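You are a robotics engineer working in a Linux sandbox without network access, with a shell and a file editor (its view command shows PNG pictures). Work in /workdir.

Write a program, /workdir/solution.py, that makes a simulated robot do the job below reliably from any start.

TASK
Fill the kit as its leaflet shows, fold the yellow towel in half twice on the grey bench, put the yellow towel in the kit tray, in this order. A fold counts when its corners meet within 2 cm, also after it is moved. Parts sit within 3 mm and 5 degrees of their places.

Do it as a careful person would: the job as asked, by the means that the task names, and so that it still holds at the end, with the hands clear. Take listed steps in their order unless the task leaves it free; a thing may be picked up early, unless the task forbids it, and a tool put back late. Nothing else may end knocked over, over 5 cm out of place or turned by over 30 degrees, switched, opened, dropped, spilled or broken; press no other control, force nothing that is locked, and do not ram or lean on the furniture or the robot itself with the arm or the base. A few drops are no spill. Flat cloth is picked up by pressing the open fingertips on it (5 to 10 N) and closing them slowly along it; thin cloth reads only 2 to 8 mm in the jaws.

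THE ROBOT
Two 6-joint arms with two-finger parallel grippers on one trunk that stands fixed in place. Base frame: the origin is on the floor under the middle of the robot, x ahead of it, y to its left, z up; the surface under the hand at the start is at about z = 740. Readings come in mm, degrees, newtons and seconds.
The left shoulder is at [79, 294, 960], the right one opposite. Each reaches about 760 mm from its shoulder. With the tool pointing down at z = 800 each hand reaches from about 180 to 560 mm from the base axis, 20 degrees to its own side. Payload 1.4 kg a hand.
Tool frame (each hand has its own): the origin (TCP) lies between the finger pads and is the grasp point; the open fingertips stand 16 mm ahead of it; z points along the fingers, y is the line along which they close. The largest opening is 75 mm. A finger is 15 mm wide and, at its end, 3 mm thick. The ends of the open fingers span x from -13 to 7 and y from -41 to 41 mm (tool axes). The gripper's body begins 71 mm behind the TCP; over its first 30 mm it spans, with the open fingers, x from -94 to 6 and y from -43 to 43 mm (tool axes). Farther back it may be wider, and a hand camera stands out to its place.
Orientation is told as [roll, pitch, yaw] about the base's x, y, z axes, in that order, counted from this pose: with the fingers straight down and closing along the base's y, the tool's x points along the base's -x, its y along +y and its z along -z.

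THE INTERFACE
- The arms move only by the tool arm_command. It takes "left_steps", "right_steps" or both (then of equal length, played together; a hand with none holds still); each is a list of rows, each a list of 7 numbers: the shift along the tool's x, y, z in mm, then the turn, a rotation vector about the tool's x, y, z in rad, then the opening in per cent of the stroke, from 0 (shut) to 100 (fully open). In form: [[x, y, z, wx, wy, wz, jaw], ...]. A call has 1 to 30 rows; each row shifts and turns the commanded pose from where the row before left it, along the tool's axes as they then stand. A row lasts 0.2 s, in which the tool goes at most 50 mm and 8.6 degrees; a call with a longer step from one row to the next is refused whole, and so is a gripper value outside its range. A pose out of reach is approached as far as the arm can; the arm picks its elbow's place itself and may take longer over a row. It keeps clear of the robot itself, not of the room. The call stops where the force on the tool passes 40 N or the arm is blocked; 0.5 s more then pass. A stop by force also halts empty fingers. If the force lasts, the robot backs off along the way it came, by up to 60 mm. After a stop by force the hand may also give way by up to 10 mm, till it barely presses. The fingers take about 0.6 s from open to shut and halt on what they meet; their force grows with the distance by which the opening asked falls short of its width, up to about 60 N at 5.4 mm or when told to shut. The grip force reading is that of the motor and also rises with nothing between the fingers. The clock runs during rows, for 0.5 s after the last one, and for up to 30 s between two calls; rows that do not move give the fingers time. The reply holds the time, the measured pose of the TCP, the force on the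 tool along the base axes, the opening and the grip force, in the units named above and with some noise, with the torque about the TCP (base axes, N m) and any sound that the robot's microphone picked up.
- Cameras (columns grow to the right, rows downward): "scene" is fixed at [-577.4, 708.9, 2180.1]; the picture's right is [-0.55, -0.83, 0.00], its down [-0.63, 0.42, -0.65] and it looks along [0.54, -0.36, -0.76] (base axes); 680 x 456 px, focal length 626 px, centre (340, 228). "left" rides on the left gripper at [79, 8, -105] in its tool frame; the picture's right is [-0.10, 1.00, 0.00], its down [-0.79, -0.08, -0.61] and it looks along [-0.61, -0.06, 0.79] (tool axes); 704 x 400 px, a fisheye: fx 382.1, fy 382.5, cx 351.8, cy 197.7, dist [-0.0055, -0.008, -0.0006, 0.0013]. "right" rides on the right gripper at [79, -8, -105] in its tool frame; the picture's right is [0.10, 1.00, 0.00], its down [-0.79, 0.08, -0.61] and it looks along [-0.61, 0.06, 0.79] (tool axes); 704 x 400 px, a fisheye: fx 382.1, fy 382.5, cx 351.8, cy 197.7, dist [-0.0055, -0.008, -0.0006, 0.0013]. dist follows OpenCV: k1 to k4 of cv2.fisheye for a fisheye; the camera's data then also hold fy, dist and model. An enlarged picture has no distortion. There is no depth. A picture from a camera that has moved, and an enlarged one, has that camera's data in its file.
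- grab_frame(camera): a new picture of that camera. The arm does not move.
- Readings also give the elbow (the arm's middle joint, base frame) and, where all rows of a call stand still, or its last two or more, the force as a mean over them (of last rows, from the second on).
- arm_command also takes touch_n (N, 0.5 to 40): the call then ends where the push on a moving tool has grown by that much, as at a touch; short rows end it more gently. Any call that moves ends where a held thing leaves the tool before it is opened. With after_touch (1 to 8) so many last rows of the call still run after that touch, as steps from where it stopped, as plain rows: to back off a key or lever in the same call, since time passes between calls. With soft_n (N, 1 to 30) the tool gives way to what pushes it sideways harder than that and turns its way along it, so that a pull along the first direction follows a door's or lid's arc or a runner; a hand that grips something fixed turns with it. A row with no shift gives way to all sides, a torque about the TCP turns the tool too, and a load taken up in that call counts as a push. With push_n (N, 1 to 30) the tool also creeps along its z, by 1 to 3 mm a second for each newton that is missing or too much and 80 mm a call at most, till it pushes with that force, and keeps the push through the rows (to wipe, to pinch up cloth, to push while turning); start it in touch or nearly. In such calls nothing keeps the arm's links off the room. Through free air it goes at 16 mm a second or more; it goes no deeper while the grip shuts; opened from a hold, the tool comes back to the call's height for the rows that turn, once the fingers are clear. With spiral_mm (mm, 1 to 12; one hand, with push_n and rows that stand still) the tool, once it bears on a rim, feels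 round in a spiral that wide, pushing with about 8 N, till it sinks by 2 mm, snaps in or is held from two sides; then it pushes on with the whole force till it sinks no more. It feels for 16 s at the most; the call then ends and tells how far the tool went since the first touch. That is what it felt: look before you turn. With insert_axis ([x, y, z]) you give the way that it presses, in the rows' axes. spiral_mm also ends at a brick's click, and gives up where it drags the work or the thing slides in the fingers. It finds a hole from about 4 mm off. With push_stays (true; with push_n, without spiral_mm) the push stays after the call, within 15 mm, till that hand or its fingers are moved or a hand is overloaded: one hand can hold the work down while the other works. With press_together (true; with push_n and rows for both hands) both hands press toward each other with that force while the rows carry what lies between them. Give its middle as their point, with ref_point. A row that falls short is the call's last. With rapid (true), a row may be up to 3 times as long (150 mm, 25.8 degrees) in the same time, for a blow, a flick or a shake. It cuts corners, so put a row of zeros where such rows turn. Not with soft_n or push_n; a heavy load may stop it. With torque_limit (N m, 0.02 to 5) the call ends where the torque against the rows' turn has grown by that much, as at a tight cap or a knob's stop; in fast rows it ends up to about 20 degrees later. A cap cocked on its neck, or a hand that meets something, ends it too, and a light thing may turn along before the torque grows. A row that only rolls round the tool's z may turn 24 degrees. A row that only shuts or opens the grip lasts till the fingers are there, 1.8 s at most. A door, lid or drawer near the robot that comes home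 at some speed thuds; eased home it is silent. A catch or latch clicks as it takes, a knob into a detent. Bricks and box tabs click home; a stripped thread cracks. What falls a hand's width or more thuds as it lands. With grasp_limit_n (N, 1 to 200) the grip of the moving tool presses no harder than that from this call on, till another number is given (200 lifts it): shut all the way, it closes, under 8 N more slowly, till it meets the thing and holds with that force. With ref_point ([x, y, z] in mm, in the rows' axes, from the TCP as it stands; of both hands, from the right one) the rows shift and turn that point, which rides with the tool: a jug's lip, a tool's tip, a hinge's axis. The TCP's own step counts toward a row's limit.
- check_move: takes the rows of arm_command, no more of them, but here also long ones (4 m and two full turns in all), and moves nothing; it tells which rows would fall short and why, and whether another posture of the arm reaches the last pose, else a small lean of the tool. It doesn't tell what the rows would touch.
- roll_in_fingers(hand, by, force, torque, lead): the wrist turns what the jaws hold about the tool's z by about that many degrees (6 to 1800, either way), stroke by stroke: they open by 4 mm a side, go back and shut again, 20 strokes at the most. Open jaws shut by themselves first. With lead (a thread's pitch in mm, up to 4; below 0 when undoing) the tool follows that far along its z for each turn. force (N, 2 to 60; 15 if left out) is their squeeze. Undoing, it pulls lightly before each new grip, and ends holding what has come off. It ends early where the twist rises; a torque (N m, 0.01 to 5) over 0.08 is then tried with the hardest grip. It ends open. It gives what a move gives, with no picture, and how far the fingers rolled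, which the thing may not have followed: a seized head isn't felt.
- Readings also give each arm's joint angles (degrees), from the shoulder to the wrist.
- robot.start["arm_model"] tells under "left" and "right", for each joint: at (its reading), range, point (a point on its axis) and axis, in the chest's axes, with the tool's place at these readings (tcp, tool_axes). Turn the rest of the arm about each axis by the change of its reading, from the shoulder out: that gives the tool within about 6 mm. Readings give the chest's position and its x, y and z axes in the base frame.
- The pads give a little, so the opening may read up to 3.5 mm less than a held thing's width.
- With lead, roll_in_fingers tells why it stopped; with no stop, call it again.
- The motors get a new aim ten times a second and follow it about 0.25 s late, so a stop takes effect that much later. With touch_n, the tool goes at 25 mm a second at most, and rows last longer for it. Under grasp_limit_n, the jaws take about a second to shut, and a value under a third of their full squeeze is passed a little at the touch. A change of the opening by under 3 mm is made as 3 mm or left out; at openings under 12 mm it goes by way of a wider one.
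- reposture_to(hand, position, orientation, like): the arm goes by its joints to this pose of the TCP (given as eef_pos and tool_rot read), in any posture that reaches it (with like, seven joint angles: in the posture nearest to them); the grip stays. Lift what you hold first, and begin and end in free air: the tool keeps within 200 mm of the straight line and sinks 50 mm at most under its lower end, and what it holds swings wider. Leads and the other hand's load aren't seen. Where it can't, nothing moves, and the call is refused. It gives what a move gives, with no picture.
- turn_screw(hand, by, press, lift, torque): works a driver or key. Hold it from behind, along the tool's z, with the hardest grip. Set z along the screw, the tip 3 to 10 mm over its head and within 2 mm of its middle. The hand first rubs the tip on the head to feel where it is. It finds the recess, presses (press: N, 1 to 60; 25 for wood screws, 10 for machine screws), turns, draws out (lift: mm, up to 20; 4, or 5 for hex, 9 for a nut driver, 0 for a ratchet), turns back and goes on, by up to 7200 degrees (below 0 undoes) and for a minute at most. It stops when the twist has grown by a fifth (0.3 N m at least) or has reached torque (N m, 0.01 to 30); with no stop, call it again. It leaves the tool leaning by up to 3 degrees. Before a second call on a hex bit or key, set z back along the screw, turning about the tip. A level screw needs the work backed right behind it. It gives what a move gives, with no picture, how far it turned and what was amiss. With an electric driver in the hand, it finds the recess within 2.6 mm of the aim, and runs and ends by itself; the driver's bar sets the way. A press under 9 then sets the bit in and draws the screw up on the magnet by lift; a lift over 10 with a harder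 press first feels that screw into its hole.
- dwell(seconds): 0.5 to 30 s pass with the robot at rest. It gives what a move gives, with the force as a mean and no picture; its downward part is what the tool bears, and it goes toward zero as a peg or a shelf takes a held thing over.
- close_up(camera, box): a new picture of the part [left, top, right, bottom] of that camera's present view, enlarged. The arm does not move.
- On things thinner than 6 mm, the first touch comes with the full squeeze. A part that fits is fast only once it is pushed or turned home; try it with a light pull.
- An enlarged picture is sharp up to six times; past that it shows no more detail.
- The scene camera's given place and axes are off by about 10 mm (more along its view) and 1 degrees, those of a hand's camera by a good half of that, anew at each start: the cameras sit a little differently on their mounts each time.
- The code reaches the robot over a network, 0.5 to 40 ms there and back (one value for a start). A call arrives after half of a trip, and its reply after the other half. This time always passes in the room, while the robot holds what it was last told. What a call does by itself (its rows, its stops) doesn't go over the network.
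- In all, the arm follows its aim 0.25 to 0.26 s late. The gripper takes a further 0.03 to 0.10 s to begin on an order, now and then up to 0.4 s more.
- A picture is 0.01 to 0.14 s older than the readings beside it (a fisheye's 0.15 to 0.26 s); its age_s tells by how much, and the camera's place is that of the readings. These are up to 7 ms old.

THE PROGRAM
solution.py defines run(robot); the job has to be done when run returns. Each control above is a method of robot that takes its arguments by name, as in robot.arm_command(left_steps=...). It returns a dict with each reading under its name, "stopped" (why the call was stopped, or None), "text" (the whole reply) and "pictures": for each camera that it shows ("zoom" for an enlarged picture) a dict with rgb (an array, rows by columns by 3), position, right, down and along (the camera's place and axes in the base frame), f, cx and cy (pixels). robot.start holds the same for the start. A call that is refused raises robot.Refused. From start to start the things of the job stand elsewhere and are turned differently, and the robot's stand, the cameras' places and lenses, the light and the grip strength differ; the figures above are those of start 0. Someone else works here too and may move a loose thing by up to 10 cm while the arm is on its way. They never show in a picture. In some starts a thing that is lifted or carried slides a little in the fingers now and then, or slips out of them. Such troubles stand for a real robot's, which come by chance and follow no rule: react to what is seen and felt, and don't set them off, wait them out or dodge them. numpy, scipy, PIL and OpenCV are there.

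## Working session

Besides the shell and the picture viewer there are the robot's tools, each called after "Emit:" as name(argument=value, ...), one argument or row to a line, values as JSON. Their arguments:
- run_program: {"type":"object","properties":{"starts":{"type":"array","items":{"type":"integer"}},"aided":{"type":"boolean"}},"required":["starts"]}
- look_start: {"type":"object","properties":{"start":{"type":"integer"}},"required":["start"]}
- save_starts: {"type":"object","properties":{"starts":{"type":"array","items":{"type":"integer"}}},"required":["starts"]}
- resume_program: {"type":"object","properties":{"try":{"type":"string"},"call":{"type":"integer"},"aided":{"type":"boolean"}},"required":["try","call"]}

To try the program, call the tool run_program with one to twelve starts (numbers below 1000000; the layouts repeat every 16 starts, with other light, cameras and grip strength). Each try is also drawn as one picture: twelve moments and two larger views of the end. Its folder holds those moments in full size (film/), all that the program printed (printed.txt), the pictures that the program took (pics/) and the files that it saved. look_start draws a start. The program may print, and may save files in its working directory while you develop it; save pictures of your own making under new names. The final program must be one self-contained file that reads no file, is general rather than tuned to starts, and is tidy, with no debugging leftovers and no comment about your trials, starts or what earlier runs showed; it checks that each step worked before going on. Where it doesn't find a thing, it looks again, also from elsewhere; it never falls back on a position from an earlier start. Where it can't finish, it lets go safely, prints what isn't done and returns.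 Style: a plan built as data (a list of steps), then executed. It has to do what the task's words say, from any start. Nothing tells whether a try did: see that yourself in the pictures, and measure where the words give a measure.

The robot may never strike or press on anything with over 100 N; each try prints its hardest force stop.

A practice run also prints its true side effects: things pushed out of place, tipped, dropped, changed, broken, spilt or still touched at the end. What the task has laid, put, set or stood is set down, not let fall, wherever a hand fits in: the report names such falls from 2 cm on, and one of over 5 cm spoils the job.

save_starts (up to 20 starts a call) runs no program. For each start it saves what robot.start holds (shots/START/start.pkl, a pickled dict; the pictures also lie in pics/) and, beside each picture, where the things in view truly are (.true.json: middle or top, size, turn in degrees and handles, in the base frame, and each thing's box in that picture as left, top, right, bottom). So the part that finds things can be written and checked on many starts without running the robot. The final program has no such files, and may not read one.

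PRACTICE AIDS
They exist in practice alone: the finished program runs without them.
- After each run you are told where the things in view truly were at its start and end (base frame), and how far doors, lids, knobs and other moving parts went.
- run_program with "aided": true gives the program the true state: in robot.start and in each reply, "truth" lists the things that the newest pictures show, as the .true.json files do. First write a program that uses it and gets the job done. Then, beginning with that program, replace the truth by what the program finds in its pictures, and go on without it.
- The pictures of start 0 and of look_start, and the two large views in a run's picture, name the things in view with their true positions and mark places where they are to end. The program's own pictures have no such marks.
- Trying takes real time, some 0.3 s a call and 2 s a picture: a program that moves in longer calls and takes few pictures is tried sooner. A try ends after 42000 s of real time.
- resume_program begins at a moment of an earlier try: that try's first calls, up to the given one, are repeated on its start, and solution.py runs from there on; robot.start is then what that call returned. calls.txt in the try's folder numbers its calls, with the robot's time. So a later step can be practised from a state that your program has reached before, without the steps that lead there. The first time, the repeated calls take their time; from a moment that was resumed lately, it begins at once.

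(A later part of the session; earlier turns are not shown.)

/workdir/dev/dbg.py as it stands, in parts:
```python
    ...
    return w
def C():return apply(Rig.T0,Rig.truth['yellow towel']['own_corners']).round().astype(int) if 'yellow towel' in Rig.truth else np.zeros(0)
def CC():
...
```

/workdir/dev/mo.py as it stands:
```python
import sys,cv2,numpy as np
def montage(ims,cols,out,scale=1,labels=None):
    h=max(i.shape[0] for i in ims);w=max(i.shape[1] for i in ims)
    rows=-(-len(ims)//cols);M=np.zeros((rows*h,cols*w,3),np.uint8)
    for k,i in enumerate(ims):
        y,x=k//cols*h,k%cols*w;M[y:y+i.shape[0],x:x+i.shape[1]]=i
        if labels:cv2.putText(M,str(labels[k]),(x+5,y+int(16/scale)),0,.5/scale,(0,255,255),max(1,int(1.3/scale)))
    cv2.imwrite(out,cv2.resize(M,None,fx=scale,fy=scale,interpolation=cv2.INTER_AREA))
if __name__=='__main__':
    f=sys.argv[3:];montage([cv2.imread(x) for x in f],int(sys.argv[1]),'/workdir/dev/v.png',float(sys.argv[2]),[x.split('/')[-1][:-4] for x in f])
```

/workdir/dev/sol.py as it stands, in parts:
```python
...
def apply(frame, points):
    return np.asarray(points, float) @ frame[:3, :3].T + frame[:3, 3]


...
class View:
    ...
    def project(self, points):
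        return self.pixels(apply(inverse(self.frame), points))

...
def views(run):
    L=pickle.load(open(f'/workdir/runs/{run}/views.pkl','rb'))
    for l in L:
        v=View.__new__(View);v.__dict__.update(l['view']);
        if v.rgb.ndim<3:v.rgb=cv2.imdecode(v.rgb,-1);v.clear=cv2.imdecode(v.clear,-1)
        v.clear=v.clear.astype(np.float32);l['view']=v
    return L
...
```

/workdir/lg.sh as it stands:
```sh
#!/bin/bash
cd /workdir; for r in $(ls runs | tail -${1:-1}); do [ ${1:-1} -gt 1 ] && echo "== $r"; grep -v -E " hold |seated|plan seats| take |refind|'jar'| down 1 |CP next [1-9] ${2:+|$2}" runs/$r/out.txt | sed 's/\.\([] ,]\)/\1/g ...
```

Emit:
run_program(
  starts=[12,13,14,7,0,1],
  aided=true,
)

```text
start 12: the program ran to its end; ended at 1230 s after 538 calls; force stops 0; side effects: none; picture: runs/092_start12/film.png
truly, at the start (base frame, mm): red plum stamp middle [544.0, -384.0, 760.0], turned -145.0 degrees; blue wave stamp middle [236.0, -366.0, 760.0], turned -152.0 degrees; green pine stamp middle [437.0, -390.0, 760.0], turned 10.0 degrees; purple iris stamp middle [486.0, -334.0, 760.0], turned -20.0 degrees; red ink jar middle [313.0, -261.0, 760.0], turned 162.0 degrees; blue ink jar middle [334.0, -370.0, 760.0], turned -70.0 degrees; green ink jar middle [480.0, -277.0, 760.0], turned 2.0 degrees; yellow towel middle [368.0, 324.0, 759.0], its own corners [[394.0, 341.0, 741.0], [380.0, 239.0, 746.0], [397.0, 271.0, 793.0], [275.0, 432.0, 741.0]], 26% lying open; grey bench top [535.0, 80.0, 740.0], turned 90.0 degrees; kit tray top [449.0, -105.0, 745.0], turned 90.0 degrees; kit tray middle [395.0, -105.0, 753.0], turned -90.0 degrees
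truly, at the end (base frame, mm): red plum stamp middle [266.0, -317.0, 765.0], turned -91.0 degrees; blue wave stamp middle [266.0, -369.0, 765.0], turned -91.0 degrees; green pine stamp middle [265.0, -421.0, 765.0], turned -91.0 degrees; purple iris stamp middle [262.0, -474.0, 765.0], turned -91.0 degrees; red ink jar middle [317.0, -332.0, 765.0], turned -154.0 degrees; blue ink jar middle [315.0, -396.0, 765.0], turned -87.0 degrees; green ink jar middle [313.0, -461.0, 765.0], turned -106.0 degrees; yellow towel middle [416.0, 10.0, 745.0], its own corners [[268.0, -62.0, 742.0], [257.0, -25.0, 743.0], [489.0, 176.0, 741.0], [495.0, 165.0, 755.0]], 50% lying open; grey bench top [535.0, 80.0, 740.0], turned 90.0 degrees; kit tray top [454.0, -398.0, 745.0], turned 89.0 degrees; kit tray middle [400.0, -398.0, 753.0], turned -91.0 degrees

start 13: the program ran to its end; ended at 1447 s after 620 calls; force stops 0; side effects: none; picture: runs/092_start13/film.png
truly, at the start (base frame, mm): red plum stamp middle [718.0, -157.0, 760.0], turned -113.0 degrees; blue wave stamp middle [350.0, -208.0, 760.0], turned 11.0 degrees; green pine stamp middle [687.0, -241.0, 760.0], turned -31.0 degrees; purple iris stamp middle [463.0, -267.0, 760.0], turned -54.0 degrees; red ink jar middle [565.0, -260.0, 760.0], turned 40.0 degrees; blue ink jar middle [496.0, -368.0, 760.0], turned 31.0 degrees; green ink jar middle [362.0, -284.0, 760.0], turned -12.0 degrees; yellow towel middle [428.0, 282.0, 761.0], its own corners [[457.0, 287.0, 741.0], [433.0, 188.0, 755.0], [425.0, 210.0, 794.0], [332.0, 401.0, 741.0]], 28% lying open; grey bench top [585.0, 130.0, 740.0], turned 90.0 degrees; kit tray top [499.0, -55.0, 745.0], turned 90.0 degrees; kit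 tray middle [445.0, -55.0, 753.0], turned -90.0 degrees
truly, at the end (base frame, mm): red plum stamp middle [313.0, -273.0, 765.0], turned -91.0 degrees; blue wave stamp middle [313.0, -325.0, 765.0], turned -91.0 degrees; green pine stamp middle [312.0, -377.0, 765.0], turned -91.0 degrees; purple iris stamp middle [310.0, -430.0, 765.0], turned -91.0 degrees; red ink jar middle [364.0, -288.0, 765.0], turned 127.0 degrees; blue ink jar middle [363.0, -351.0, 765.0], turned 56.0 degrees; green ink jar middle [362.0, -416.0, 765.0], turned -11.0 degrees; yellow towel middle [475.0, -32.0, 748.0], its own corners [[487.0, 83.0, 743.0], [481.0, 79.0, 769.0], [455.0, 55.0, 778.0], [513.0, 9.0, 741.0]], 27% lying open; grey bench top [585.0, 130.0, 740.0], turned 90.0 degrees; kit tray top [502.0, -353.0, 745.0], turned 89.0 degrees; kit tray middle [448.0, -353.0, 753.0], turned -91.0 degrees; kit leaflet middle [816.0, 95.0, 873.0], turned -89.0 degrees

start 14: the program ran to its end; ended at 1129 s after 472 calls; force stops 0; side effects: none; picture: runs/092_start14/film.png
truly, at the start (base frame, mm): red plum stamp middle [508.0, -364.0, 760.0], turned 20.0 degrees; blue wave stamp middle [716.0, -202.0, 760.0], turned -113.0 degrees; green pine stamp middle [366.0, -326.0, 760.0], turned -123.0 degrees; purple iris stamp middle [332.0, -246.0, 760.0], turned 19.0 degrees; red ink jar middle [454.0, -298.0, 760.0], turned 61.0 degrees; blue ink jar middle [425.0, -220.0, 760.0], turned 34.0 degrees; green ink jar middle [284.0, -323.0, 760.0], turned 16.0 degrees; yellow towel middle [472.0, 237.0, 761.0], its own corners [[501.0, 253.0, 742.0], [480.0, 156.0, 746.0], [487.0, 171.0, 790.0], [400.0, 325.0, 741.0]], 25% lying open; grey bench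 top [585.0, 130.0, 740.0], turned 90.0 degrees; kit tray top [499.0, -55.0, 745.0], turned 90.0 degrees; kit tray middle [445.0, -55.0, 753.0], turned -90.0 degrees
truly, at the end (base frame, mm): red plum stamp middle [314.0, -269.0, 765.0], turned -91.0 degrees; blue wave stamp middle [313.0, -321.0, 765.0], turned -91.0 degrees; green pine stamp middle [311.0, -373.0, 765.0], turned -91.0 degrees; purple iris stamp middle [310.0, -425.0, 765.0], turned -91.0 degrees; red ink jar middle [365.0, -285.0, 765.0], turned 14.0 degrees; blue ink jar middle [363.0, -348.0, 765.0], turned 31.0 degrees; green ink jar middle [361.0, -412.0, 765.0], turned 1.0 degrees; yellow towel middle [388.0, 91.0, 752.0], its own corners [[413.0, 277.0, 746.0], [443.0, 109.0, 750.0], [488.0, 29.0, 785.0], [392.0, 60.0, 741.0]], 37% lying open; grey bench top [585.0, 130.0, 740.0], turned 90.0 degrees; kit tray top [502.0, -351.0, 745.0], turned 89.0 degrees; kit leaflet middle [743.0, 60.0, 873.0], turned -88.0 degrees; kit tray middle [448.0, -350.0, 753.0], turned -91.0 degrees

start 7: the program ran to its end; ended at 1161 s after 491 calls; force stops 0; side effects: none; picture: runs/092_start7/film.png
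truly, at the start (base frame, mm): red plum stamp middle [451.0, -370.0, 760.0], turned 154.0 degrees; blue wave stamp middle [568.0, -199.0, 760.0], turned -55.0 degrees; green pine stamp middle [654.0, -255.0, 760.0], turned 27.0 degrees; purple iris stamp middle [410.0, -156.0, 760.0], turned -72.0 degrees; red ink jar middle [733.0, -232.0, 760.0], turned -146.0 degrees; blue ink jar middle [547.0, -281.0, 760.0], turned 126.0 degrees; green ink jar middle [435.0, -262.0, 760.0], turned 105.0 degrees; yellow towel middle [435.0, 380.0, 759.0], its own corners [[459.0, 392.0, 741.0], [424.0, 289.0, 741.0], [448.0, 324.0, 782.0], [360.0, 477.0, 741.0]], 24% lying open; grey bench top [635.0, 180.0, 740.0], turned 90.0 degrees; kit tray top [549.0, -5.0, 745.0], turned 90.0 degrees; kit tray middle [495.0, -5.0, 753.0], turned -90.0 degrees
truly, at the end (base frame, mm): red plum stamp middle [363.0, -224.0, 765.0], turned -90.0 degrees; blue wave stamp middle [363.0, -276.0, 765.0], turned -90.0 degrees; green pine stamp middle [362.0, -328.0, 765.0], turned -90.0 degrees; purple iris stamp middle [362.0, -382.0, 765.0], turned -90.0 degrees; red ink jar middle [413.0, -238.0, 765.0], turned -147.0 degrees; blue ink jar middle [413.0, -303.0, 765.0], turned 21.0 degrees; green ink jar middle [413.0, -368.0, 765.0], turned 27.0 degrees; yellow towel middle [512.0, 122.0, 757.0], its own corners [[447.0, 220.0, 742.0], [538.0, 65.0, 742.0], [471.0, 55.0, 741.0], [559.0, 283.0, 742.0]], 31% lying open; grey bench top [635.0, 180.0, 740.0], turned 90.0 degrees; kit tray top [552.0, -303.0, 745.0], turned 90.0 degrees; kit tray middle [498.0, -303.0, 753.0], turned -90.0 degrees; kit leaflet middle [834.0, 150.0, 873.0], turned -84.0 degrees

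start 0: the program ran to its end; ended at 1321 s after 570 calls; force stops 0; side effects: none; picture: runs/092_start0/film.png
truly, at the start (base frame, mm): red plum stamp middle [372.0, -189.0, 760.0], turned 6.0 degrees; blue wave stamp middle [398.0, -303.0, 760.0], turned 167.0 degrees; green pine stamp middle [606.0, -168.0, 760.0], turned 37.0 degrees; purple iris stamp middle [316.0, -292.0, 760.0], turned 147.0 degrees; red ink jar middle [464.0, -340.0, 760.0], turned 137.0 degrees; blue ink jar middle [444.0, -231.0, 760.0], turned 59.0 degrees; green ink jar middle [509.0, -223.0, 760.0], turned 87.0 degrees; yellow towel middle [476.0, 320.0, 761.0], its own corners [[503.0, 335.0, 741.0], [512.0, 238.0, 748.0], [498.0, 262.0, 789.0], [377.0, 364.0, 741.0]], 28% lying open; grey bench top [585.0, 180.0, 740.0], turned 90.0 degrees; kit tray top [499.0, -5.0, 745.0], turned 90.0 degrees; kit tray middle [445.0, -5.0, 753.0], turned -90.0 degrees
truly, at the end (base frame, mm): red plum stamp middle [316.0, -224.0, 765.0], turned -91.0 degrees; blue wave stamp middle [315.0, -276.0, 765.0], turned -91.0 degrees; green pine stamp middle [314.0, -328.0, 765.0], turned -91.0 degrees; purple iris stamp middle [312.0, -380.0, 765.0], turned -91.0 degrees; red ink jar middle [367.0, -239.0, 765.0], turned -121.0 degrees; blue ink jar middle [366.0, -303.0, 765.0], turned 56.0 degrees; green ink jar middle [363.0, -367.0, 765.0], turned 115.0 degrees; yellow towel middle [428.0, 69.0, 746.0], its own corners [[280.0, 53.0, 756.0], [515.0, 212.0, 749.0], [516.0, 212.0, 750.0], [284.0, 53.0, 749.0]], 46% lying open; grey bench top [585.0, 180.0, 740.0], turned 90.0 degrees; kit tray top [504.0, -306.0, 745.0], turned 89.0 degrees; kit tray middle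 [450.0, -305.0, 753.0], turned -91.0 degrees

start 1: the program ran to its end; ended at 1255 s after 536 calls; force stops 0; side effects: none; picture: runs/092_start1/film.png
truly, at the start (base frame, mm): red plum stamp middle [551.0, -199.0, 760.0], turned -67.0 degrees; blue wave stamp middle [334.0, -167.0, 760.0], turned 156.0 degrees; green pine stamp middle [480.0, -362.0, 760.0], turned -59.0 degrees; purple iris stamp middle [310.0, -283.0, 760.0], turned 82.0 degrees; red ink jar middle [302.0, -226.0, 760.0], turned -63.0 degrees; blue ink jar middle [540.0, -277.0, 760.0], turned -150.0 degrees; green ink jar middle [447.0, -282.0, 760.0], turned 86.0 degrees; yellow towel middle [399.0, 375.0, 759.0], its own corners [[425.0, 394.0, 741.0], [435.0, 286.0, 743.0], [425.0, 311.0, 793.0], [273.0, 464.0, 741.0]], 28% lying open; grey bench top [535.0, 180.0, 740.0], turned 90.0 degrees; kit tray top [449.0, -5.0, 745.0], turned 90.0 degrees; kit tray middle [395.0, -5.0, 753.0], turned -90.0 degrees
truly, at the end (base frame, mm): red plum stamp middle [268.0, -226.0, 765.0], turned -91.0 degrees; blue wave stamp middle [267.0, -277.0, 765.0], turned -91.0 degrees; green pine stamp middle [265.0, -329.0, 765.0], turned -91.0 degrees; purple iris stamp middle [264.0, -382.0, 765.0], turned -91.0 degrees; red ink jar middle [319.0, -240.0, 765.0], turned 10.0 degrees; blue ink jar middle [318.0, -304.0, 765.0], turned -61.0 degrees; green ink jar middle [315.0, -368.0, 765.0], turned 54.0 degrees; yellow towel middle [409.0, 99.0, 752.0], its own corners [[463.0, 206.0, 741.0], [468.0, 237.0, 755.0], [374.0, 65.0, 751.0], [406.0, -63.0, 767.0]], 39% lying open; grey bench top [535.0, 180.0, 740.0], turned 90.0 degrees; kit tray top [456.0, -308.0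, 745.0], turned 89.0 degrees; kit tray middle [402.0, -307.0, 753.0], turned -91.0 degrees; kit leaflet middle [724.0, -20.0, 873.0], turned -85.0 degrees
solution.py:1502: RuntimeWarning: invalid value encountered in arccos
  log('plan', destination.__name__, np.degrees(np.arccos(-tool[2, 2])))
```

```bash
cd /workdir && ./lg.sh 6 "hung|laid|lying end| over |pinned|CP next|STOP.*left the tool| cal |shut|taut| down | open |raised|before|under|taken" 170
```

```text
== 092_start0
206: kit 1
208: kit 0
226: shape 0.29 [12 320] -8 [240 143] 38 [[58,340,1],[67,243,8],[53,267,49],[-68,369,1]]
226: trail ['left', [85.7, 263]]
244: shape 0.42 [-17 63] -11 [178 281] 40 [[12,138,1],[-28,-93,7],[-80,115,30],[-70,223,4]]
244: pair 5.89 [-63.6 190.6 -45.1 -72.1] [-17 83] True
262: shape 0.51 [-56 27] 53 [232 287] 85 [[127,34,1],[-30,-136,1],[-130,93,1],[-136,209,1]]
262: trail ['left', [-117.6, 180.6]]
280: shape 0.43 [7 68] -16 [156 336] 55 [[-76,176,1],[40,255,3],[-35,103,4],[-69,-57,1]]
280: pair 3.55 [-54.8 150.6 -24.7 -89.6] [7 33] True
299: shape 0.64 [-27 32] -21 [278 313] 91 [[-115,214,1],[160,127,1],[2,77,1],[-173,-76,1]]
299: pair 2.03 [128.7 123.3 -91.8 193.3] [248 -101] False
299: pair 2.12 [-107.3 183 -141.6 -62] [-12 -42] True
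321: shape 0.95 [-23 62] -3 [297 332] 24 [28, 3, 2, 1] [[-169,233,3],[136,221,1],[115,-113,1],[-167,-74,28]]
321: pair -0.45 [102.2 -82.2 116.6 193.4] [174 177] True
345: shape 1.02 [-26 69] 0 [313 332] 5 [6, 4, 3, 1] [[131,233,6],[-185,233,10],[-185,-99,1],[132,-97,3]]
346: edge ['left', 90, 0, 'right', 90, 0]
357: flaps [32.09, 36.99]
357: lifted 1.9, 36 2.2, 37 [[114,234,6],[-146,208,59],[-129,-87,41],[118,-99,3]]
366: rel [[7, 168, 1], [3, 148, 3], [22, -166, 1], [34, -123, 3]]
372: shape 0.42 [14 58] 39 [282 152] 41 [[76,205,1],[59,193,3],[-142,-49,1],[-104,-26,3]]
372: FAIL check the first fold the towel's corners do not meet
375: shape 0.43 [17 58] 39 [283 157] 45 [[76,205,1],[59,193,3],[-142,-49,1],[-104,-26,3]]
375: pair 5.63 [64.6 175.8 -109.7 -38.6] [-53 -49] True
399: shape 0.5 [-35 87] 3 [205 290] 61 [[-109,235,1],[-147,222,1],[-125,-104,3],[28,58,1]]
399: trail ['left', [-22.1, 213.8]]
417: shape 0.46 [-27 82] -14 [154 301] 24 [6, -1, 6, 4] [[-95,28,4],[-125,-16,3],[-65,245,1],[-1,247,1]]
417: pair 1.58 [6.5 -55.6 77 178.3] [168 147] True
440: shape 0.48 [-52 58] 3 [168 320] 40 [[-110,-26,1],[-30,-92,1],[31,213,4],[-33,220,1]]
440: trail ['left', [3.4, 197.4]]
456: shape 0.28 [-51 130] 13 [99 413] 47 [[-54,329,31],[-23,143,1],[-7,-89,2],[-34,172,24]]
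456: trail ['left', [-55.6, 312.3]]
475: shape 0.28 [-24 80] -2 [101 368] 46 [[15,-70,24],[-30,73,1],[-64,274,1],[-72,85,13]]
475: pair 6.34 [-20.4 -71.2 22.3 126.2] [208 167] True
498: shape 0.55 [-45 92] 15 [230 349] 63 [[-115,-104,1],[12,146,3],[9,300,1],[97,16,5]]
498: pair 1.97 [72.9 45.1 6 268.7] [195 -157] True
521: shape 0.95 [-10 61] -4 [315 309] 14 [10, 0, 7, 3] [[135,-114,1],[151,201,1],[-170,218,14],[-183,-73,8]]
522: edge ['left', 86, 0, 'right', 86, 0]
534: flaps [39.04, 34.82]
534: lifted 3.4, 30 3.4, 31 [[128,-116,1],[147,199,1],[-118,223,43],[-137,-61,49]]
543: rel [[1, -161, 9], [5, 150, 9], [5, 152, 11], [13, -136, 11]]
549: shape 0.5 [-11 68] 32 [313 164] 8 [6, 7, 7, 3] [[-188,51,9],[76,214,9],[78,215,11],[-161,54,11]]
550: edge ['left', -59, 36, 'right', 122, 12]
561: flaps [50.86, 44.14]
561: lifted 3.6, 32 8.2, 31 [[-126,68,41],[70,217,9],[72,217,10],[-130,75,51]]
561: FAIL fold the towel again the fingers did not catch every layer
569: shape 0.48 [-13 71] 32 [302 166] 20 [0, 3, 6, 25] [[-165,58,16],[70,217,9],[71,217,10],[-161,58,9]]
569: FAIL check the first fold the towel's corners do not meet
570: real time 3574
== 092_start1
208: kit 0
225: shape 0.3 [-16 368] -9 [252 151] 51 [[30,399,1],[40,291,3],[30,316,53],[-122,469,1]]
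225: trail ['left', [-112, 434.9]]
244: shape 0.39 [22 87] 23 [202 305] 101 [[-8,233,13],[12,200,2],[29,154,13],[31,-61,38]]
244: pair 5.09 [-4.4 -58.8 79.1 162.8] [172 125] True
267: shape 0.48 [-48 93] 6 [171 320] 43 [[-34,185,1],[9,268,7],[43,-65,1],[-61,-59,22]]
267: trail ['left', [-12.3, 245.2]]
285: shape 0.52 [6 124] -20 [160 370] 56 [[-31,192,14],[14,-58,22],[-5,226,2],[76,312,1]]
285: pair 1.63 [7.4 -48.2 121.7 203.5] [177 131] True
308: shape 0.73 [-86 91] 24 [297 326] 102 [[118,3,1],[-162,-84,1],[-47,141,1],[-34,292,14]]
308: pair 2.00 [89.7 21.4 -29.4 264.1] [203 -146] True
329: shape 0.99 [-18 77] 6 [310 330] 14 [2, 10, 6, 12] [[-157,-101,7],[135,-47,12],[117,257,1],[-181,222,1]]
330: edge ['left', 95, -6, 'right', 96, 0]
336: REACH ["left hand o: row 1 row 1: the arm would meet the robot's body; short by 15.0 mm and 0.0 degrees"]
337: REACH ["left hand o: row 1 row 1: the arm would meet the robot's body; short by 9.0 mm and 0.0 degrees"]
338: REACH ["left hand o: row 1 row 1: the arm would meet the robot's body; short by 10.0 mm and 2.0 degrees"]
339: FAIL fold the towel once the fingers did not catch the cloth
347: shape 0.99 [-18 77] 5 [308 330] 15 [2, 7, 6, 12] [[-157,-101,7],[135,-47,12],[117,257,1],[-181,222,1]]
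348: edge ['left', 95, -6, 'right', 95, 0]
357: REACH ["left hand o: row 1 row 1: the arm would meet the robot's body; short by 6.0 mm and 1.0 degrees"]
359: flaps [44.00, 44.77]
359: lifted 2.3, 35 1.8, 46 [[-97,-86,82],[125,-38,12],[94,265,1],[-135,208,57]]
368: rel [[-12, -131, 31], [16, -144, 1], [-10, 160, 1], [9, 149, 3]]
374: shape 0.44 [65 50] 25 [327 142] 23 [5, 21, 2, 16] [[-87,75,31],[-88,44,1],[183,185,1],[180,163,3]]
374: FAIL check the first fold the towel's corners do not meet
377: shape 0.47 [66 46] 25 [331 149] 26 [5, 24, 2, 16] [[-87,75,31],[-88,44,1],[183,185,1],[180,163,3]]
377: pair 3.11 [-41.7 -62.8 199.5 62.4] [109 128] True
402: shape 0.49 [-28 71] -1 [153 343] 24 [8, 11, 19, 8] [[36,-104,1],[28,-57,15],[25,247,1],[-4,208,4]]
402: trail ['left', [-81.3, 211.5]]
421: shape 0.37 [-30 38] 33 [154 267] 40 [[-97,171,4],[2,128,1],[-4,18,15],[39,2,3]]
421: pair 5.06 [64.9 -20.3 -83.8 140.5] [200 -127] True
430: REACH ['left hand o: row 10 row 10: the arm would meet the other arm; short by 22.0 mm and 4.0 degrees', 'right hand n: row 10 row 10: the arm would meet the other a
449: shape 0.47 [-24 51] -3 [159 378] 68 [[-89,271,23],[56,29,1],[-32,-137,2],[107,27,1]]
449: trail ['right', [-47.5, -108.3]]
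469: shape 0.3 [0 95] 5 [119 301] 44 [[-28,256,1],[38,203,1],[-5,-82,1],[77,184,1]]
469: trail ['left', [-55.5, 202.3]]
487: shape 0.28 [8 38] 5 [119 243] 31 [[-17,47,50],[-14,157,13],[-23,138,1],[80,-10,1]]
487: trail ['left', [-9.2, 136.7]]
507: shape 0.31 [2 78] -16 [128 325] 55 [[51,174,15],[-7,-67,33],[-42,146,2],[19,251,12]]
507: trail ['left', [15.5, 219.2]]
524: shape 0.39 [4 100] -16 [131 346] 41 [[65,210,2],[72,242,19],[-20,68,4],[13,-47,29]]
524: pair 2.91 [32.3 -30.3 83.6 241.2] [180 -151] True
532: FAIL spread the towel the fingers did not catch the cloth
536: real time 3255
== 092_start12
163: kit 0
179: shape 0.27 [-42 442] -17 [222 144] 37 [[-1,446,1],[-15,344,6],[2,376,53],[-120,537,1]]
179: trail ['left', [-122, 501.8]]
197: shape 0.44 [19 153] -20 [161 339] 66 [[-15,255,12],[46,346,1],[-19,166,2],[3,30,20]]
197: pair 4.72 [19.6 -5.4 127.6 253.4] [160 151] True
219: shape 0.44 [-18 170] -6 [145 345] 63 [[4,275,1],[39,355,2],[44,99,18],[-117,59,1]]
219: trail ['left', [13.5, 331.5]]
237: shape 0.53 [9 174] 30 [227 320] 90 [[-65,236,8],[43,3,17],[89,286,5],[19,379,5]]
237: pair 2.76 [-121.1 201.6 22 7.4] [43 71] True
259: shape 0.81 [-12 182] 11 [284 311] 39 [[-61,280,5],[-119,5,19],[155,52,4],[96,360,4]]
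259: pair 0.96 [134.9 77.8 87.8 329.4] [188 -164] True
280: shape 1.01 [27 168] 1 [331 313] 12 [16, 2, 8, 4] [[186,321,6],[196,14,1],[-121,13,1],[-146,317,1]]
284: pat 0.0, 2 22.3, 207 [[186,321,6],[196,14,1],[-132,9,0],[-146,317,1]]
291: shape 1.0 [27 168] 1 [330 311] 6 [8, 3, 7, 4] [[186,321,6],[196,14,1],[-131,11,1],[-146,317,1]]
292: edge ['left', 91, 0, 'right', 91, 0]
303: flaps [39.80, 36.43]
303: lifted 2.4, 33 2.2, 32 [[182,320,6],[189,10,1],[-94,12,35],[-98,317,31]]
312: rel [[2, 153, 1], [4, -156, 9], [24, -152, 3], [16, 154, 2]]
318: shape 0.51 [42 117] 32 [316 164] 5 [1, 2, 7, 5] [[127,266,1],[-134,100,9],[-120,86,3],[135,254,2]]
319: edge ['left', -59, 36, 'right', 123, 12]
330: flaps [45.26, 40.11]
330: lifted 4.2, 36 5.1, 33 [[123,260,1],[-86,118,32],[-72,94,53],[122,246,3]]
339: rel [[-3, -58, 1], [10, -76, 22], [-17, -51, 17], [47, -68, 1]]
344: shape 0.27 [68 106] 42 [169 169] 16 [9, 14, 22, 4] [77,206,1] [[-43,-27,0],[15,4,16],[-22,4,21]] SPREAD 68
344: FAIL check the second fold the towel's corners do not meet
348: shape 0.27 [66 112] 45 [162 170] 13 [5, 10, 16, 4] [77,206,1] [[-43,-27,0],[15,4,16],[-22,4,21]] SPREAD 68
348: trail ['right', [81.7, 28.2]]
369: shape 0.26 [23 68] 42 [170 169] 27 [20, 35, 30, 11] [[80,134,1],[-13,168,1],[78,172,7],[42,126,1]]
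369: trail ['left', [53.4, 150]]
388: shape 0.46 [7 106] -9 [151 319] 38 [[98,261,1],[19,201,1],[43,-61,11],[4,17,9]]
388: pair 2.30 [34.1 -36.6 80.8 231.6] [195 -181] True
416: shape 0.45 [-19 156] -1 [143 402] 67 [[-106,383,24],[109,178,1],[-97,-62,6],[90,181,4]]
416: trail ['right', [-85.4, -27.5]]
434: shape 0.31 [37 141] 9 [121 318] 53 [[-59,258,19],[108,206,3],[9,-36,13],[118,196,1]]
434: trail ['right', [18.8, -7.1]]
452: shape 0.3 [34 166] 4 [108 394] 45 [[-39,356,19],[103,154,1],[-13,-33,14],[31,162,1]]
452: pair 5.99 [24.6 2 71.3 247.1] [168 175] True
475: shape 0.3 [-39 177] -1 [104 377] 52 [[-18,378,1],[32,238,7],[-104,-17,8],[30,244,1]]
475: trail ['left', [-16.9, 361.7]]
491: shape 0.5 [-6 145] 19 [138 393] 47 [[28,-43,28],[-86,164,1],[-50,365,1],[76,263,1]]
491: pair 2.68 [37.8 -30.6 62.3 233] [159 -176] True
506: FAIL spread the towel the towel does not lie flat yet
512: shape 1.0 [17 173] 3 [314 327] 5 [2, 7, 2, 6] [[-131,-1,1],[178,17,1],[162,345,14],[-144,324,17]]
513: edge ['left', 93, 0, 'right', 93, 0]
524: flaps [33.10, 37.00]
524: lifted 1.5, 36 2.6, 39 [[-97,6,38],[169,15,1],[158,340,16],[-108,319,56]]
533: rel [[30, -163, 2], [-5, -147, 3], [3, 160, 1], [15, 157, 15]]
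537: shape 0.5 [19 114] 40 [330 159] 20 [4, 4, 3, 23] [[-127,43,2],[-138,80,3],[94,281,1],[100,270,15]]
537: FAIL check the first fold the towel's corners do not meet
538: real time 3600
== 092_start13
134: plan resting_places 40.00
168: plan resting_places 48.00
205: kit 0
221: shape 0.28 [-35 345] -21 [227 143] 36 [[12,342,1],[-12,243,15],[-20,265,54],[-113,456,1]]
221: trail ['left', [-110.9, 424.1]]
239: shape 0.59 [-35 62] 53 [263 268] 57 [[53,136,2],[-57,252,1],[-31,97,2],[45,-98,1]]
239: pair 3.56 [21.1 -99.1 97.6 88.4] [183 150] True
260: shape 0.74 [-39 151] 15 [266 295] 39 [[-158,274,1],[19,280,1],[122,7,1],[-162,-2,18]]
260: pair 3.61 [-145.8 -0.8 92 22.1] [108 86] True
269: REACH ['right hand n: row 10 row 10: the arm would meet the other arm; short by 11.0 mm and 4.0 degrees'] [[28, -78, 61, 81, 43, 105], [-40, -57, 25, 92, -14, 69]] [
270: REACH ['right hand n: row 1 row 1: the arm would meet the other arm; short by 5.0 mm and 1.0 degrees'] [[25, -74, 51, 89, 40, 104], [-42, -63, 44, 86, -16, 47]] [[-1
271: REACH ['right hand n: row 1 row 1: the arm would meet the other arm; short by 27.0 mm and 8.0 degrees'] [[24, -72, 48, 93, 39, 103], [-39, -60, 30, 90, -14, 70]] [[2
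272: STOP stopped in row 1 left hand: the arm was blocked hand on the other arm; the commanded pose is now the measured one
272: REACH ['left hand o: row 1 row 1: the arm would meet the other arm; short by 8.0 mm and 1.0 degrees', 'right hand n: row 1 row 1: the arm would meet the other arm; s
273: REACH ['right hand n: row 1 row 1: the arm would meet the other arm; short by 20.0 mm and 5.0 degrees'] [[34, -66, 100, 62, 28, 112], [-56, -66, 105, 27, -18, 53]] [
283: shape 0.48 [-33 102] 25 [244 238] 65 [[-170,159,1],[12,211,1],[19,225,14],[-31,-57,11]]
283: trail ['right', [-19.6, -36.4]]
304: RESYNC 14.84, 1.96
308: shape 0.32 [-23 99] -22 [136 303] 55 [[-25,132,1],[1,223,1],[-72,148,41],[-31,-62,18]]
308: trail ['right', [-38.8, -41.7]]
326: shape 0.4 [-38 65] 10 [140 314] 32 [[39,123,15],[-66,203,1],[-132,195,1],[-24,-81,32]]
326: pair 4.69 [-2.6 -83.5 3.7 185.9] [99 184] True
349: shape 0.56 [-64 144] 22 [254 284] 79 [[107,54,9],[28,279,12],[-20,260,1],[-153,15,8]]
349: pair 3.86 [-118.3 261 -118.5 -6.8] [9 26] True
371: shape 0.54 [-99 135] 18 [238 282] 70 [[58,35,8],[-16,244,1],[-56,254,1],[-191,28,7]]
371: trail ['left', [-152.2, 256.6]]
385: FAIL spread the towel the towel does not lie flat yet
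390: shape 0.28 [-22 27] 42 [180 204] 41 [[-13,164,1],[8,29,16],[-37,45,42],[-47,97,1]]
390: trail ['right', [-11.2, -77.2]]
408: shape 0.32 [-33 29] 0 [141 251] 39 [[24,169,1],[24,39,4],[-111,16,22],[-54,136,1]]
408: trail ['right', [8.4, -86.4]]
415: FAIL spread the towel the fingers did not catch the cloth
421: shape 0.32 [-33 34] -1 [153 232] 37 [[21,169,1],[29,33,7],[-108,15,23],[-54,136,1]]
421: trail ['left', [-1.2, 145.3]]
438: shape 0.36 [-50 98] -6 [142 352] 62 [[4,-92,15],[20,115,1],[-5,269,1],[0,193,11]]
438: pair 6.53 [-11.3 -72.2 17.3 165.8] [184 172] True
441: RESYNC 20.97, 2.81
461: shape 0.4 [-51 177] 60 [399 103] 58 [[-99,-21,13],[-52,211,28],[52,368,1],[-124,254,25]]
461: trail ['left', [32.8, 343.1]]
480: shape 0.35 [-28 116] 14 [134 367] 67 [[-26,325,4],[8,204,21],[8,-57,11],[5,144,15]]
480: pair 5.13 [-110.2 204.4 -31.8 -39] [7 18] True
489: REACH ['left hand o: row 9 row 9: the arm would meet the other arm; short by 9.0 mm and 1.0 degrees'] [[25, -69, 43, 91, 10, -80], [-44, -64, 43, 76, -28, 58]] [[28.
495: REACH ["right hand n: row 17 row 17: the arm would meet the robot's body; short by 5.0 mm and 1.0 degrees"]
501: RESYNC 103.28, 17.37
503: REACH ['left hand o: row 3 row 3: joint 4 at its end 1 is at the shoulder; short by 20.0 mm and 2.0 degrees']
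504: REACH ['left hand o: row 1 row 1: joint 4 at its end 1 is at the shoulder; short by 17.0 mm and 7.0 degrees']
504: RESYNC 296.87, 130.70
508: shape 0.55 [-77 86] 5 [247 346] 85 [[26,278,1],[-45,134,2],[-189,-111,14],[14,74,1]]
508: pair 4.31 [-178.5 -88.3 19.9 37.6] [149 107] True
533: shape 0.8 [-46 172] 11 [276 305] 41 [[52,357,6],[119,52,1],[-174,-10,33],[-122,260,15]]
533: pair 1.11 [94 79.3 45.2 324.9] [195 -163] True
553: shape 0.99 [-16 111] -3 [327 312] 15 [21, 0, 14, 4] [[-180,270,9],[-158,-16,21],[141,-56,4],[137,248,12]]
557: pat 0.0, 1 21.4, 206 [[-180,270,8],[-194,-32,3],[141,-56,4],[137,248,12]]
562: pat 0.0, 3 21.4, 206 [[-180,270,8],[-185,-26,21],[140,-56,4],[151,256,1]]
567: shape 0.99 [-20 110] -3 [327 312] 6 [4, -1, 9, 5] [[-180,270,8],[-185,-26,21],[140,-56,4],[144,253,10]]
568: edge ['left', 87, 0, 'right', 87, 0]
578: flaps [33.26, 38.29]
578: lifted 1.7, 34 2.0, 36 [[-136,270,61],[-144,-15,68],[134,-59,5],[144,251,10]]
587: rel [[4, 154, 10], [8, -148, 21], [2, -158, 5], [1, 150, 1]]
593: shape 0.5 [-11 76] 34 [314 165] 5 [1, 2, 7, 1] [[70,228,10],[-177,54,21],[-189,54,5],[65,228,1]]
594: edge ['left', -57, 31, 'right', 125, 15]
605: flaps [41.67, 39.11]
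605: lifted 9.6, 32 5.0, 36 [[68,212,9],[-146,68,58],[-158,68,26],[64,213,1]]
614: rel [[-1, -73, 3], [6, -74, 29], [41, -71, 38], [23, 1, 1]]
619: shape 0.27 [24 19] 33 [152 182] 8 [4, 7, 2, 8] [[42,138,3],[36,134,29],[10,110,38],[68,64,1]]
619: FAIL check the second fold the towel's corners do not meet
620: real time 4124
== 092_start14
20: moved 67.04 1.56e-07
137: plan resting_places 48.50
179: kit 0
197: shape 0.25 [17 295] -20 [199 134] 24 [35, 26, 19, 10] [[56,308,2],[35,211,6],[42,226,50],[-45,380,1]]
197: trail ['left', [-60.8, 349.4]]
215: shape 0.51 [-32 114] 11 [172 326] 52 [[-4,211,6],[-116,289,1],[26,54,1],[-12,-20,2]]
215: pair 5.04 [-30.9 -54.6 48 167.7] [137 174] True
240: shape 0.8 [-59 107] -11 [247 333] 21 [19, 3, 2, -3] [[-106,284,1],[97,251,1],[34,-80,1],[-165,41,1]]
240: pair 1.26 [17.4 -49.8 74.6 222.2] [171 170] True
261: shape 0.9 [-4 119] 0 [277 334] 11 [4, 9, 4, 0] [[134,285,1],[-111,282,3],[-120,-49,3],[127,-42,5]]
261: pair 1.81 [-129.2 258 -123.2 -19.4] [-2 0] True
281: shape 0.83 [-49 122] 3 [272 333] 31 [[75,296,1],[-143,273,14],[-155,-49,11],[88,-32,6]]
281: trail ['left', [49.3, 278.8]]
300: shape 0.39 [-34 95] -10 [146 330] 54 [[11,-72,18],[-116,163,22],[20,244,21],[49,155,1]]
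300: pair 4.75 [3.4 -55.2 26.6 218.3] [161 207] True
320: shape 0.83 [-4 124] 7 [269 333] 36 [[-144,-46,27],[145,-20,16],[106,306,4],[-64,237,2]]
320: pair 1.48 [133.1 -2 94.7 276.2] [188 -171] True
342: shape 0.8 [-40 103] -4 [254 328] 17 [15, 6, 13, 3] [[65,-76,11],[-124,-46,14],[-100,265,3],[92,245,13]]
342: pair 2.10 [55.6 -44.7 77 219.2] [168 176] True
358: FAIL spread the towel the towel does not lie flat yet
363: shape 1.01 [-27 118] 0 [314 333] 25 [-1, 7, 5, 9] [[-185,-52,8],[129,-46,2],[130,280,1],[-182,274,3]]
367: shape 1.01 [-26 119] 0 [313 333] 24 [0, 5, 5, 8] [[-185,-52,8],[129,-46,2],[130,280,1],[-182,274,3]]
367: pair -0.54 [111.9 -17.1 112.9 254.4] [179 173] True
387: shape 0.8 [-28 92] -6 [255 332] 22 [21, -1, 3, -1] [[61,-87,1],[-110,-54,3],[-142,273,18],[94,247,1]]
387: pair 1.37 [68.9 -64.5 95.1 220.2] [176 173] True
409: shape 0.86 [-30 121] -1 [275 331] 41 [[-133,-43,4],[104,-48,5],[107,287,1],[-141,268,3]]
409: pair 1.34 [88.4 -19.5 91.4 259.4] [184 -180] True
429: shape 0.8 [-28 97] -5 [257 332] 23 [19, 2, 3, -1] [[69,-77,1],[-101,-54,3],[-142,269,24],[91,249,1]]
429: trail ['left', [-138.2, 245]]
448: shape 0.3 [-2 54] 2 [103 326] 34 [[-58,221,1],[2,129,4],[-26,-54,43],[-22,141,10]]
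448: trail ['right', [-2.6, -83.8]]
460: STOP stopped in row 13 right hand: the arm was blocked; the commanded pose is now the measured one
462: REACH ['right hand n: row 1 row 1: joint 3 at its end 1 is at the shoulder; short by 14.0 mm and 1.0 degrees']
463: REACH ['right hand n: row 1 row 1: joint 3 at its end 1 is at the shoulder; short by 21.0 mm and 2.0 degrees']
465: REACH ['right hand n: row 3 row 3: joint 3, 4 at its end 1 is at the shoulder; short by 14.0 mm and 2.0 degrees']
465: RESYNC 667.41, 119.23
466: REACH ['right hand n: row 3 row 3: joint 3, 4 at its end 1 is at the shoulder; short by 10.0 mm and 1.0 degrees']
466: RESYNC 631.10, 110.27
467: REACH ['right hand n: row 1 row 1: joint 3, 4 at its end 1 is at the shoulder; short by 7.0 mm and 1.0 degrees']
467: RESYNC 630.72, 110.33
467: FAIL spread the towel the right hand did not get where it was sent
469: REACH ['right hand n: row 2 row 2: joint 3, 4 at its end 1 is at the shoulder; short by 19.0 mm and 3.0 degrees']
469: RESYNC 629.29, 109.59
470: REACH ['right hand n: row 1 row 1: joint 3, 4 at its end 1 is at the shoulder; short by 7.0 mm and 2.0 degrees']
470: RESYNC 629.86, 109.80
471: REACH ['right hand n: row 2 row 2: joint 3, 4 at its end 1 is at the shoulder; short by 11.0 mm and 1.0 degrees']
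471: RESYNC 625.52, 108.23
471: FAIL spread the towel the right hand did not get where it was sent
472: real time 3093
== 092_start7
83: moved 96.51 2.44
147: plan resting_places 32.00
181: kit 1
183: kit 0
201: shape 0.25 [-72 391] 48 [128 209] 26 [11, 9, 11, 37] [[-36,397,1],[-71,294,1],[-47,329,42],[-135,482,1]]
201: trail ['left', [-126.4, 469.1]]
219: shape 0.56 [-48 85] -10 [222 316] 84 [[90,220,1],[-124,280,7],[4,34,1],[-1,-76,27]]
219: pair 2.84 [22.7 -65.7 67.8 195.4] [135 170] True
240: shape 0.89 [-16 59] -4 [274 334] 5 [0, 6, 2, -3] [[-116,234,8],[135,216,1],[107,-118,1],[-155,-86,29]]
240: pair 1.27 [93.5 -85.2 116.5 187.5] [173 177] True
261: shape 0.95 [-41 89] 5 [305 332] 37 [[88,274,1],[-148,217,28],[-184,-88,3],[118,-56,22]]
261: pair 0.08 [103.1 -37.3 74.2 242.3] [181 -172] True
279: shape 0.96 [-50 54] -10 [308 332] 34 [[-181,241,2],[130,191,3],[68,-138,1],[-205,-77,9]]
279: pair 0.14 [60.4 -104.8 111.3 161.9] [166 173] True
301: shape 1.01 [-17 71] -3 [312 332] 9 [4, 9, 3, 9] [[149,230,1],[-160,238,10],[-184,-85,4],[119,-99,23]]
302: edge ['left', 87, 0, 'right', 87, 0]
313: flaps [36.39, 34.31]
313: lifted 2.3, 36 2.1, 36 [[142,229,1],[-119,206,69],[-150,-91,46],[106,-101,23]]
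322: rel [[2, 168, 1], [-1, 151, 6], [2, -167, 19], [1, -166, 1]]
327: shape 0.51 [5 60] 36 [335 156] 9 [3, 2, 2, 5] [[98,223,1],[83,215,6],[-171,23,19],[-171,25,1]]
328: edge ['left', -56, 36, 'right', 126, 15]
339: flaps [48.04, 37.55]
339: lifted 3.8, 34 5.9, 33 [[97,209,1],[83,202,5],[-129,56,44],[-130,57,29]]
339: FAIL fold the towel again the fingers did not catch every layer
347: shape 0.47 [8 58] 33 [312 156] 17 [20, -1, 2, 5] [[97,209,1],[83,202,5],[-102,77,7],[-172,22,1]]
347: FAIL check the first fold the towel's corners do not meet
350: shape 0.48 [9 59] 33 [315 157] 15 [18, -2, 2, 5] [[97,209,1],[83,202,5],[-102,77,7],[-172,22,1]]
350: pair 1.32 [80.5 182.9 -138.1 30.2] [-58 -50] True
368: shape 0.51 [-45 67] 1 [179 320] 44 [[23,68,1],[-130,223,1],[-127,4,4],[-138,-76,7]]
368: trail ['left', [-116.4, 197.1]]
386: shape 0.38 [-17 141] -11 [113 394] 45 [[4,110,3],[-16,-61,28],[13,123,1],[35,352,1]]
386: pair 6.00 [21 321.2 -72.7 79.8] [-53 -17] True
409: shape 0.32 [-87 38] 16 [93 374] 38 [[-40,-30,4],[28,-137,5],[-13,-18,4],[-107,237,1]]
409: trail ['left', [-108.2, 205.3]]
428: shape 0.32 [-32 95] -7 [108 349] 46 [[-13,197,15],[-2,255,1],[-56,174,6],[1,-66,13]]
428: trail ['left', [-43.8, 239.3]]
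448: shape 0.25 [-38 57] -11 [135 250] 53 [[-35,146,3],[-44,-28,20],[-20,114,48],[-17,180,14]]
448: trail ['right', [2.2, -44]]
460: STOP stopped in row 18 right hand: the arm was blocked; the commanded pose is now the measured one
462: REACH ['right hand n: row 1 row 1: joint 3, 4 at its end 1 is at the shoulder; short by 15.0 mm and 2.0 degrees']
463: REACH ['right hand n: row 1 row 1: joint 3, 4 at its end 1 is at the shoulder; short by 17.0 mm and 4.0 degrees']
465: REACH ['right hand n: row 1 row 1: joint 4 at its end 1 is at the shoulder; short by 28.0 mm and 7.0 degrees']
466: REACH ['right hand n: row 1 row 1: joint 4 at its end 1 is at the shoulder; short by 35.0 mm and 8.0 degrees']
466: RESYNC 655.45, 158.25
470: shape 0.34 [1 93] 0 [135 303] 40 [[-38,253,1],[-26,9,26],[-59,52,1],[10,215,9]]
470: trail ['right', [21.7, -32.7]]
482: STOP stopped in row 19 right hand: the arm was blocked; the commanded pose is now the measured one
484: REACH ['right hand n: row 1 row 1: joint 3 at its end 1 is at the shoulder; short by 14.0 mm and 1.0 degrees']
485: REACH ['right hand n: row 1 row 1: joint 3 at its end 1 is at the shoulder; short by 18.0 mm and 3.0 degrees']
487: REACH ['right hand n: row 6 row 6: joint 3 at its end 1 is at the shoulder; short by 19.0 mm and 3.0 degrees']
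488: REACH ['right hand n: row 1 row 1: joint 3 at its end 1 is at the shoulder; short by 40.0 mm and 8.0 degrees']
488: RESYNC 641.60, 125.11
489: REACH ['right hand n: row 4 row 4: joint 3 at its end 1 is at the shoulder; short by 10.0 mm and 2.0 degrees']
489: RESYNC 609.53, 117.80
490: REACH ['right hand n: row 3 row 3: joint 3, 4 at its end 1 is at the shoulder; short by 14.0 mm and 2.0 degrees']
490: RESYNC 579.16, 111.07
490: FAIL spread the towel the right hand did not get where it was sent
491: real time 3154
```

```bash
cd /workdir/dev && cat > t17.py <<'E'
from sol import *
from mo import montage
ims=[];lab=[]
for s in (0,1,7,12,13,14):
    v=[v for v in views(f'092_start{s}') if v['tag']=='towel' and 'yellow towel' in v['truth']][0]
    c=apply(v['T0'],v['truth']['yellow towel']['own_corners']);vw=v['view'];m=c.mean(0)
    px=vw.project(c);mid=(px.max(0)+px.min(0))/2;h=int(np.ptp(px,axis=0).max()*.72)
    im=cv2.getRectSubPix(vw.rgb,(2*h,2*h),tuple(map(float,mid)))[:,:,::-1];k=460/(2*h);im=cv2.resize(im,(460,460),interpolation=cv2.INTER_CUBIC)
    for i,p in enumerate(px):q=tuple(((p-mid+h)*k).astype(int).tolist());cv2.circle(im,q,5,(255,0,255),1);cv2.putText(im,str(i),q,0,.6,(255,0,0),2)
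    ims.append(im);lab.append(f'{s} eye {(vw.eye-m).round()}')
montage(ims,3,'v1.png',1,lab)
E
python3 t17.py; cd ..; for r in $(ls runs | grep -E '^0(5[1-9]|6)'); do echo "$r: $(grep -h -E 'shape' runs/$r/out.txt | tail -1 | cut -c1-170)"; done | grep shape
```

```text
052_start12: 265: shape 0.32 [175.6 194.5] 31.05 [[-63., 146.], 106, [75., 94.], 101, [137., 161.], 95, [108., 248.], 132, [78., 304.], 110, [-71., 308.], 87]
054_start12: 271: shape 0.33 [160. 223.2] 36.24 [[-83., 138.], 121, [43., 60.], 100, [96., 111.], 116, [76., 279.], 101, [24., 302.], 150, [-82., 289.], 102]
057_start12: 276: shape 0.51 [316.2 165.4] 6.69 [[-125., 26.], 91, [185., 22.], 90, [180., 184.], 98, [-134., 180.], 89]
058_start12: 271: shape 0.27 [167.1 171.4] 27.20 [[-78., 144.], 105, [79., 130.], 77, [89., 207.], 131, [88., 303.], 87, [-70., 300.], 100]
059_start12: 272: shape 0.27 [162.8 171.9] 8.87 [[-43., 112.], 81, [107., 116.], 88, [110., 277.], 95, [-50., 284.], 93]
060_start12: 267: shape 0.28 [168.7 169.8] 6.38 [[-34., 134.], 94, [123., 136.], 93, [123., 293.], 96, [-38., 304.], 91]
061_start12: 266: shape 0.27 [159.6 171.1] 4.07 [[-40., 32.], 93, [112., 22.], 90, [123., 184.], 96, [-33., 197.], 93]
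064_start12: 284: shape 0.27 [158.1 178.4] 10.89 [[-42., -40.], 94, [111., -19.], 96, [101., 131.], 108, [-45., 135.], 101]
067_start12: 266: shape 0.26 [160.1 169.] 4.38 [[-18., -1.], 91, [135., 8.], 85, [121., 171.], 92, [-34., 160.], 93]
```

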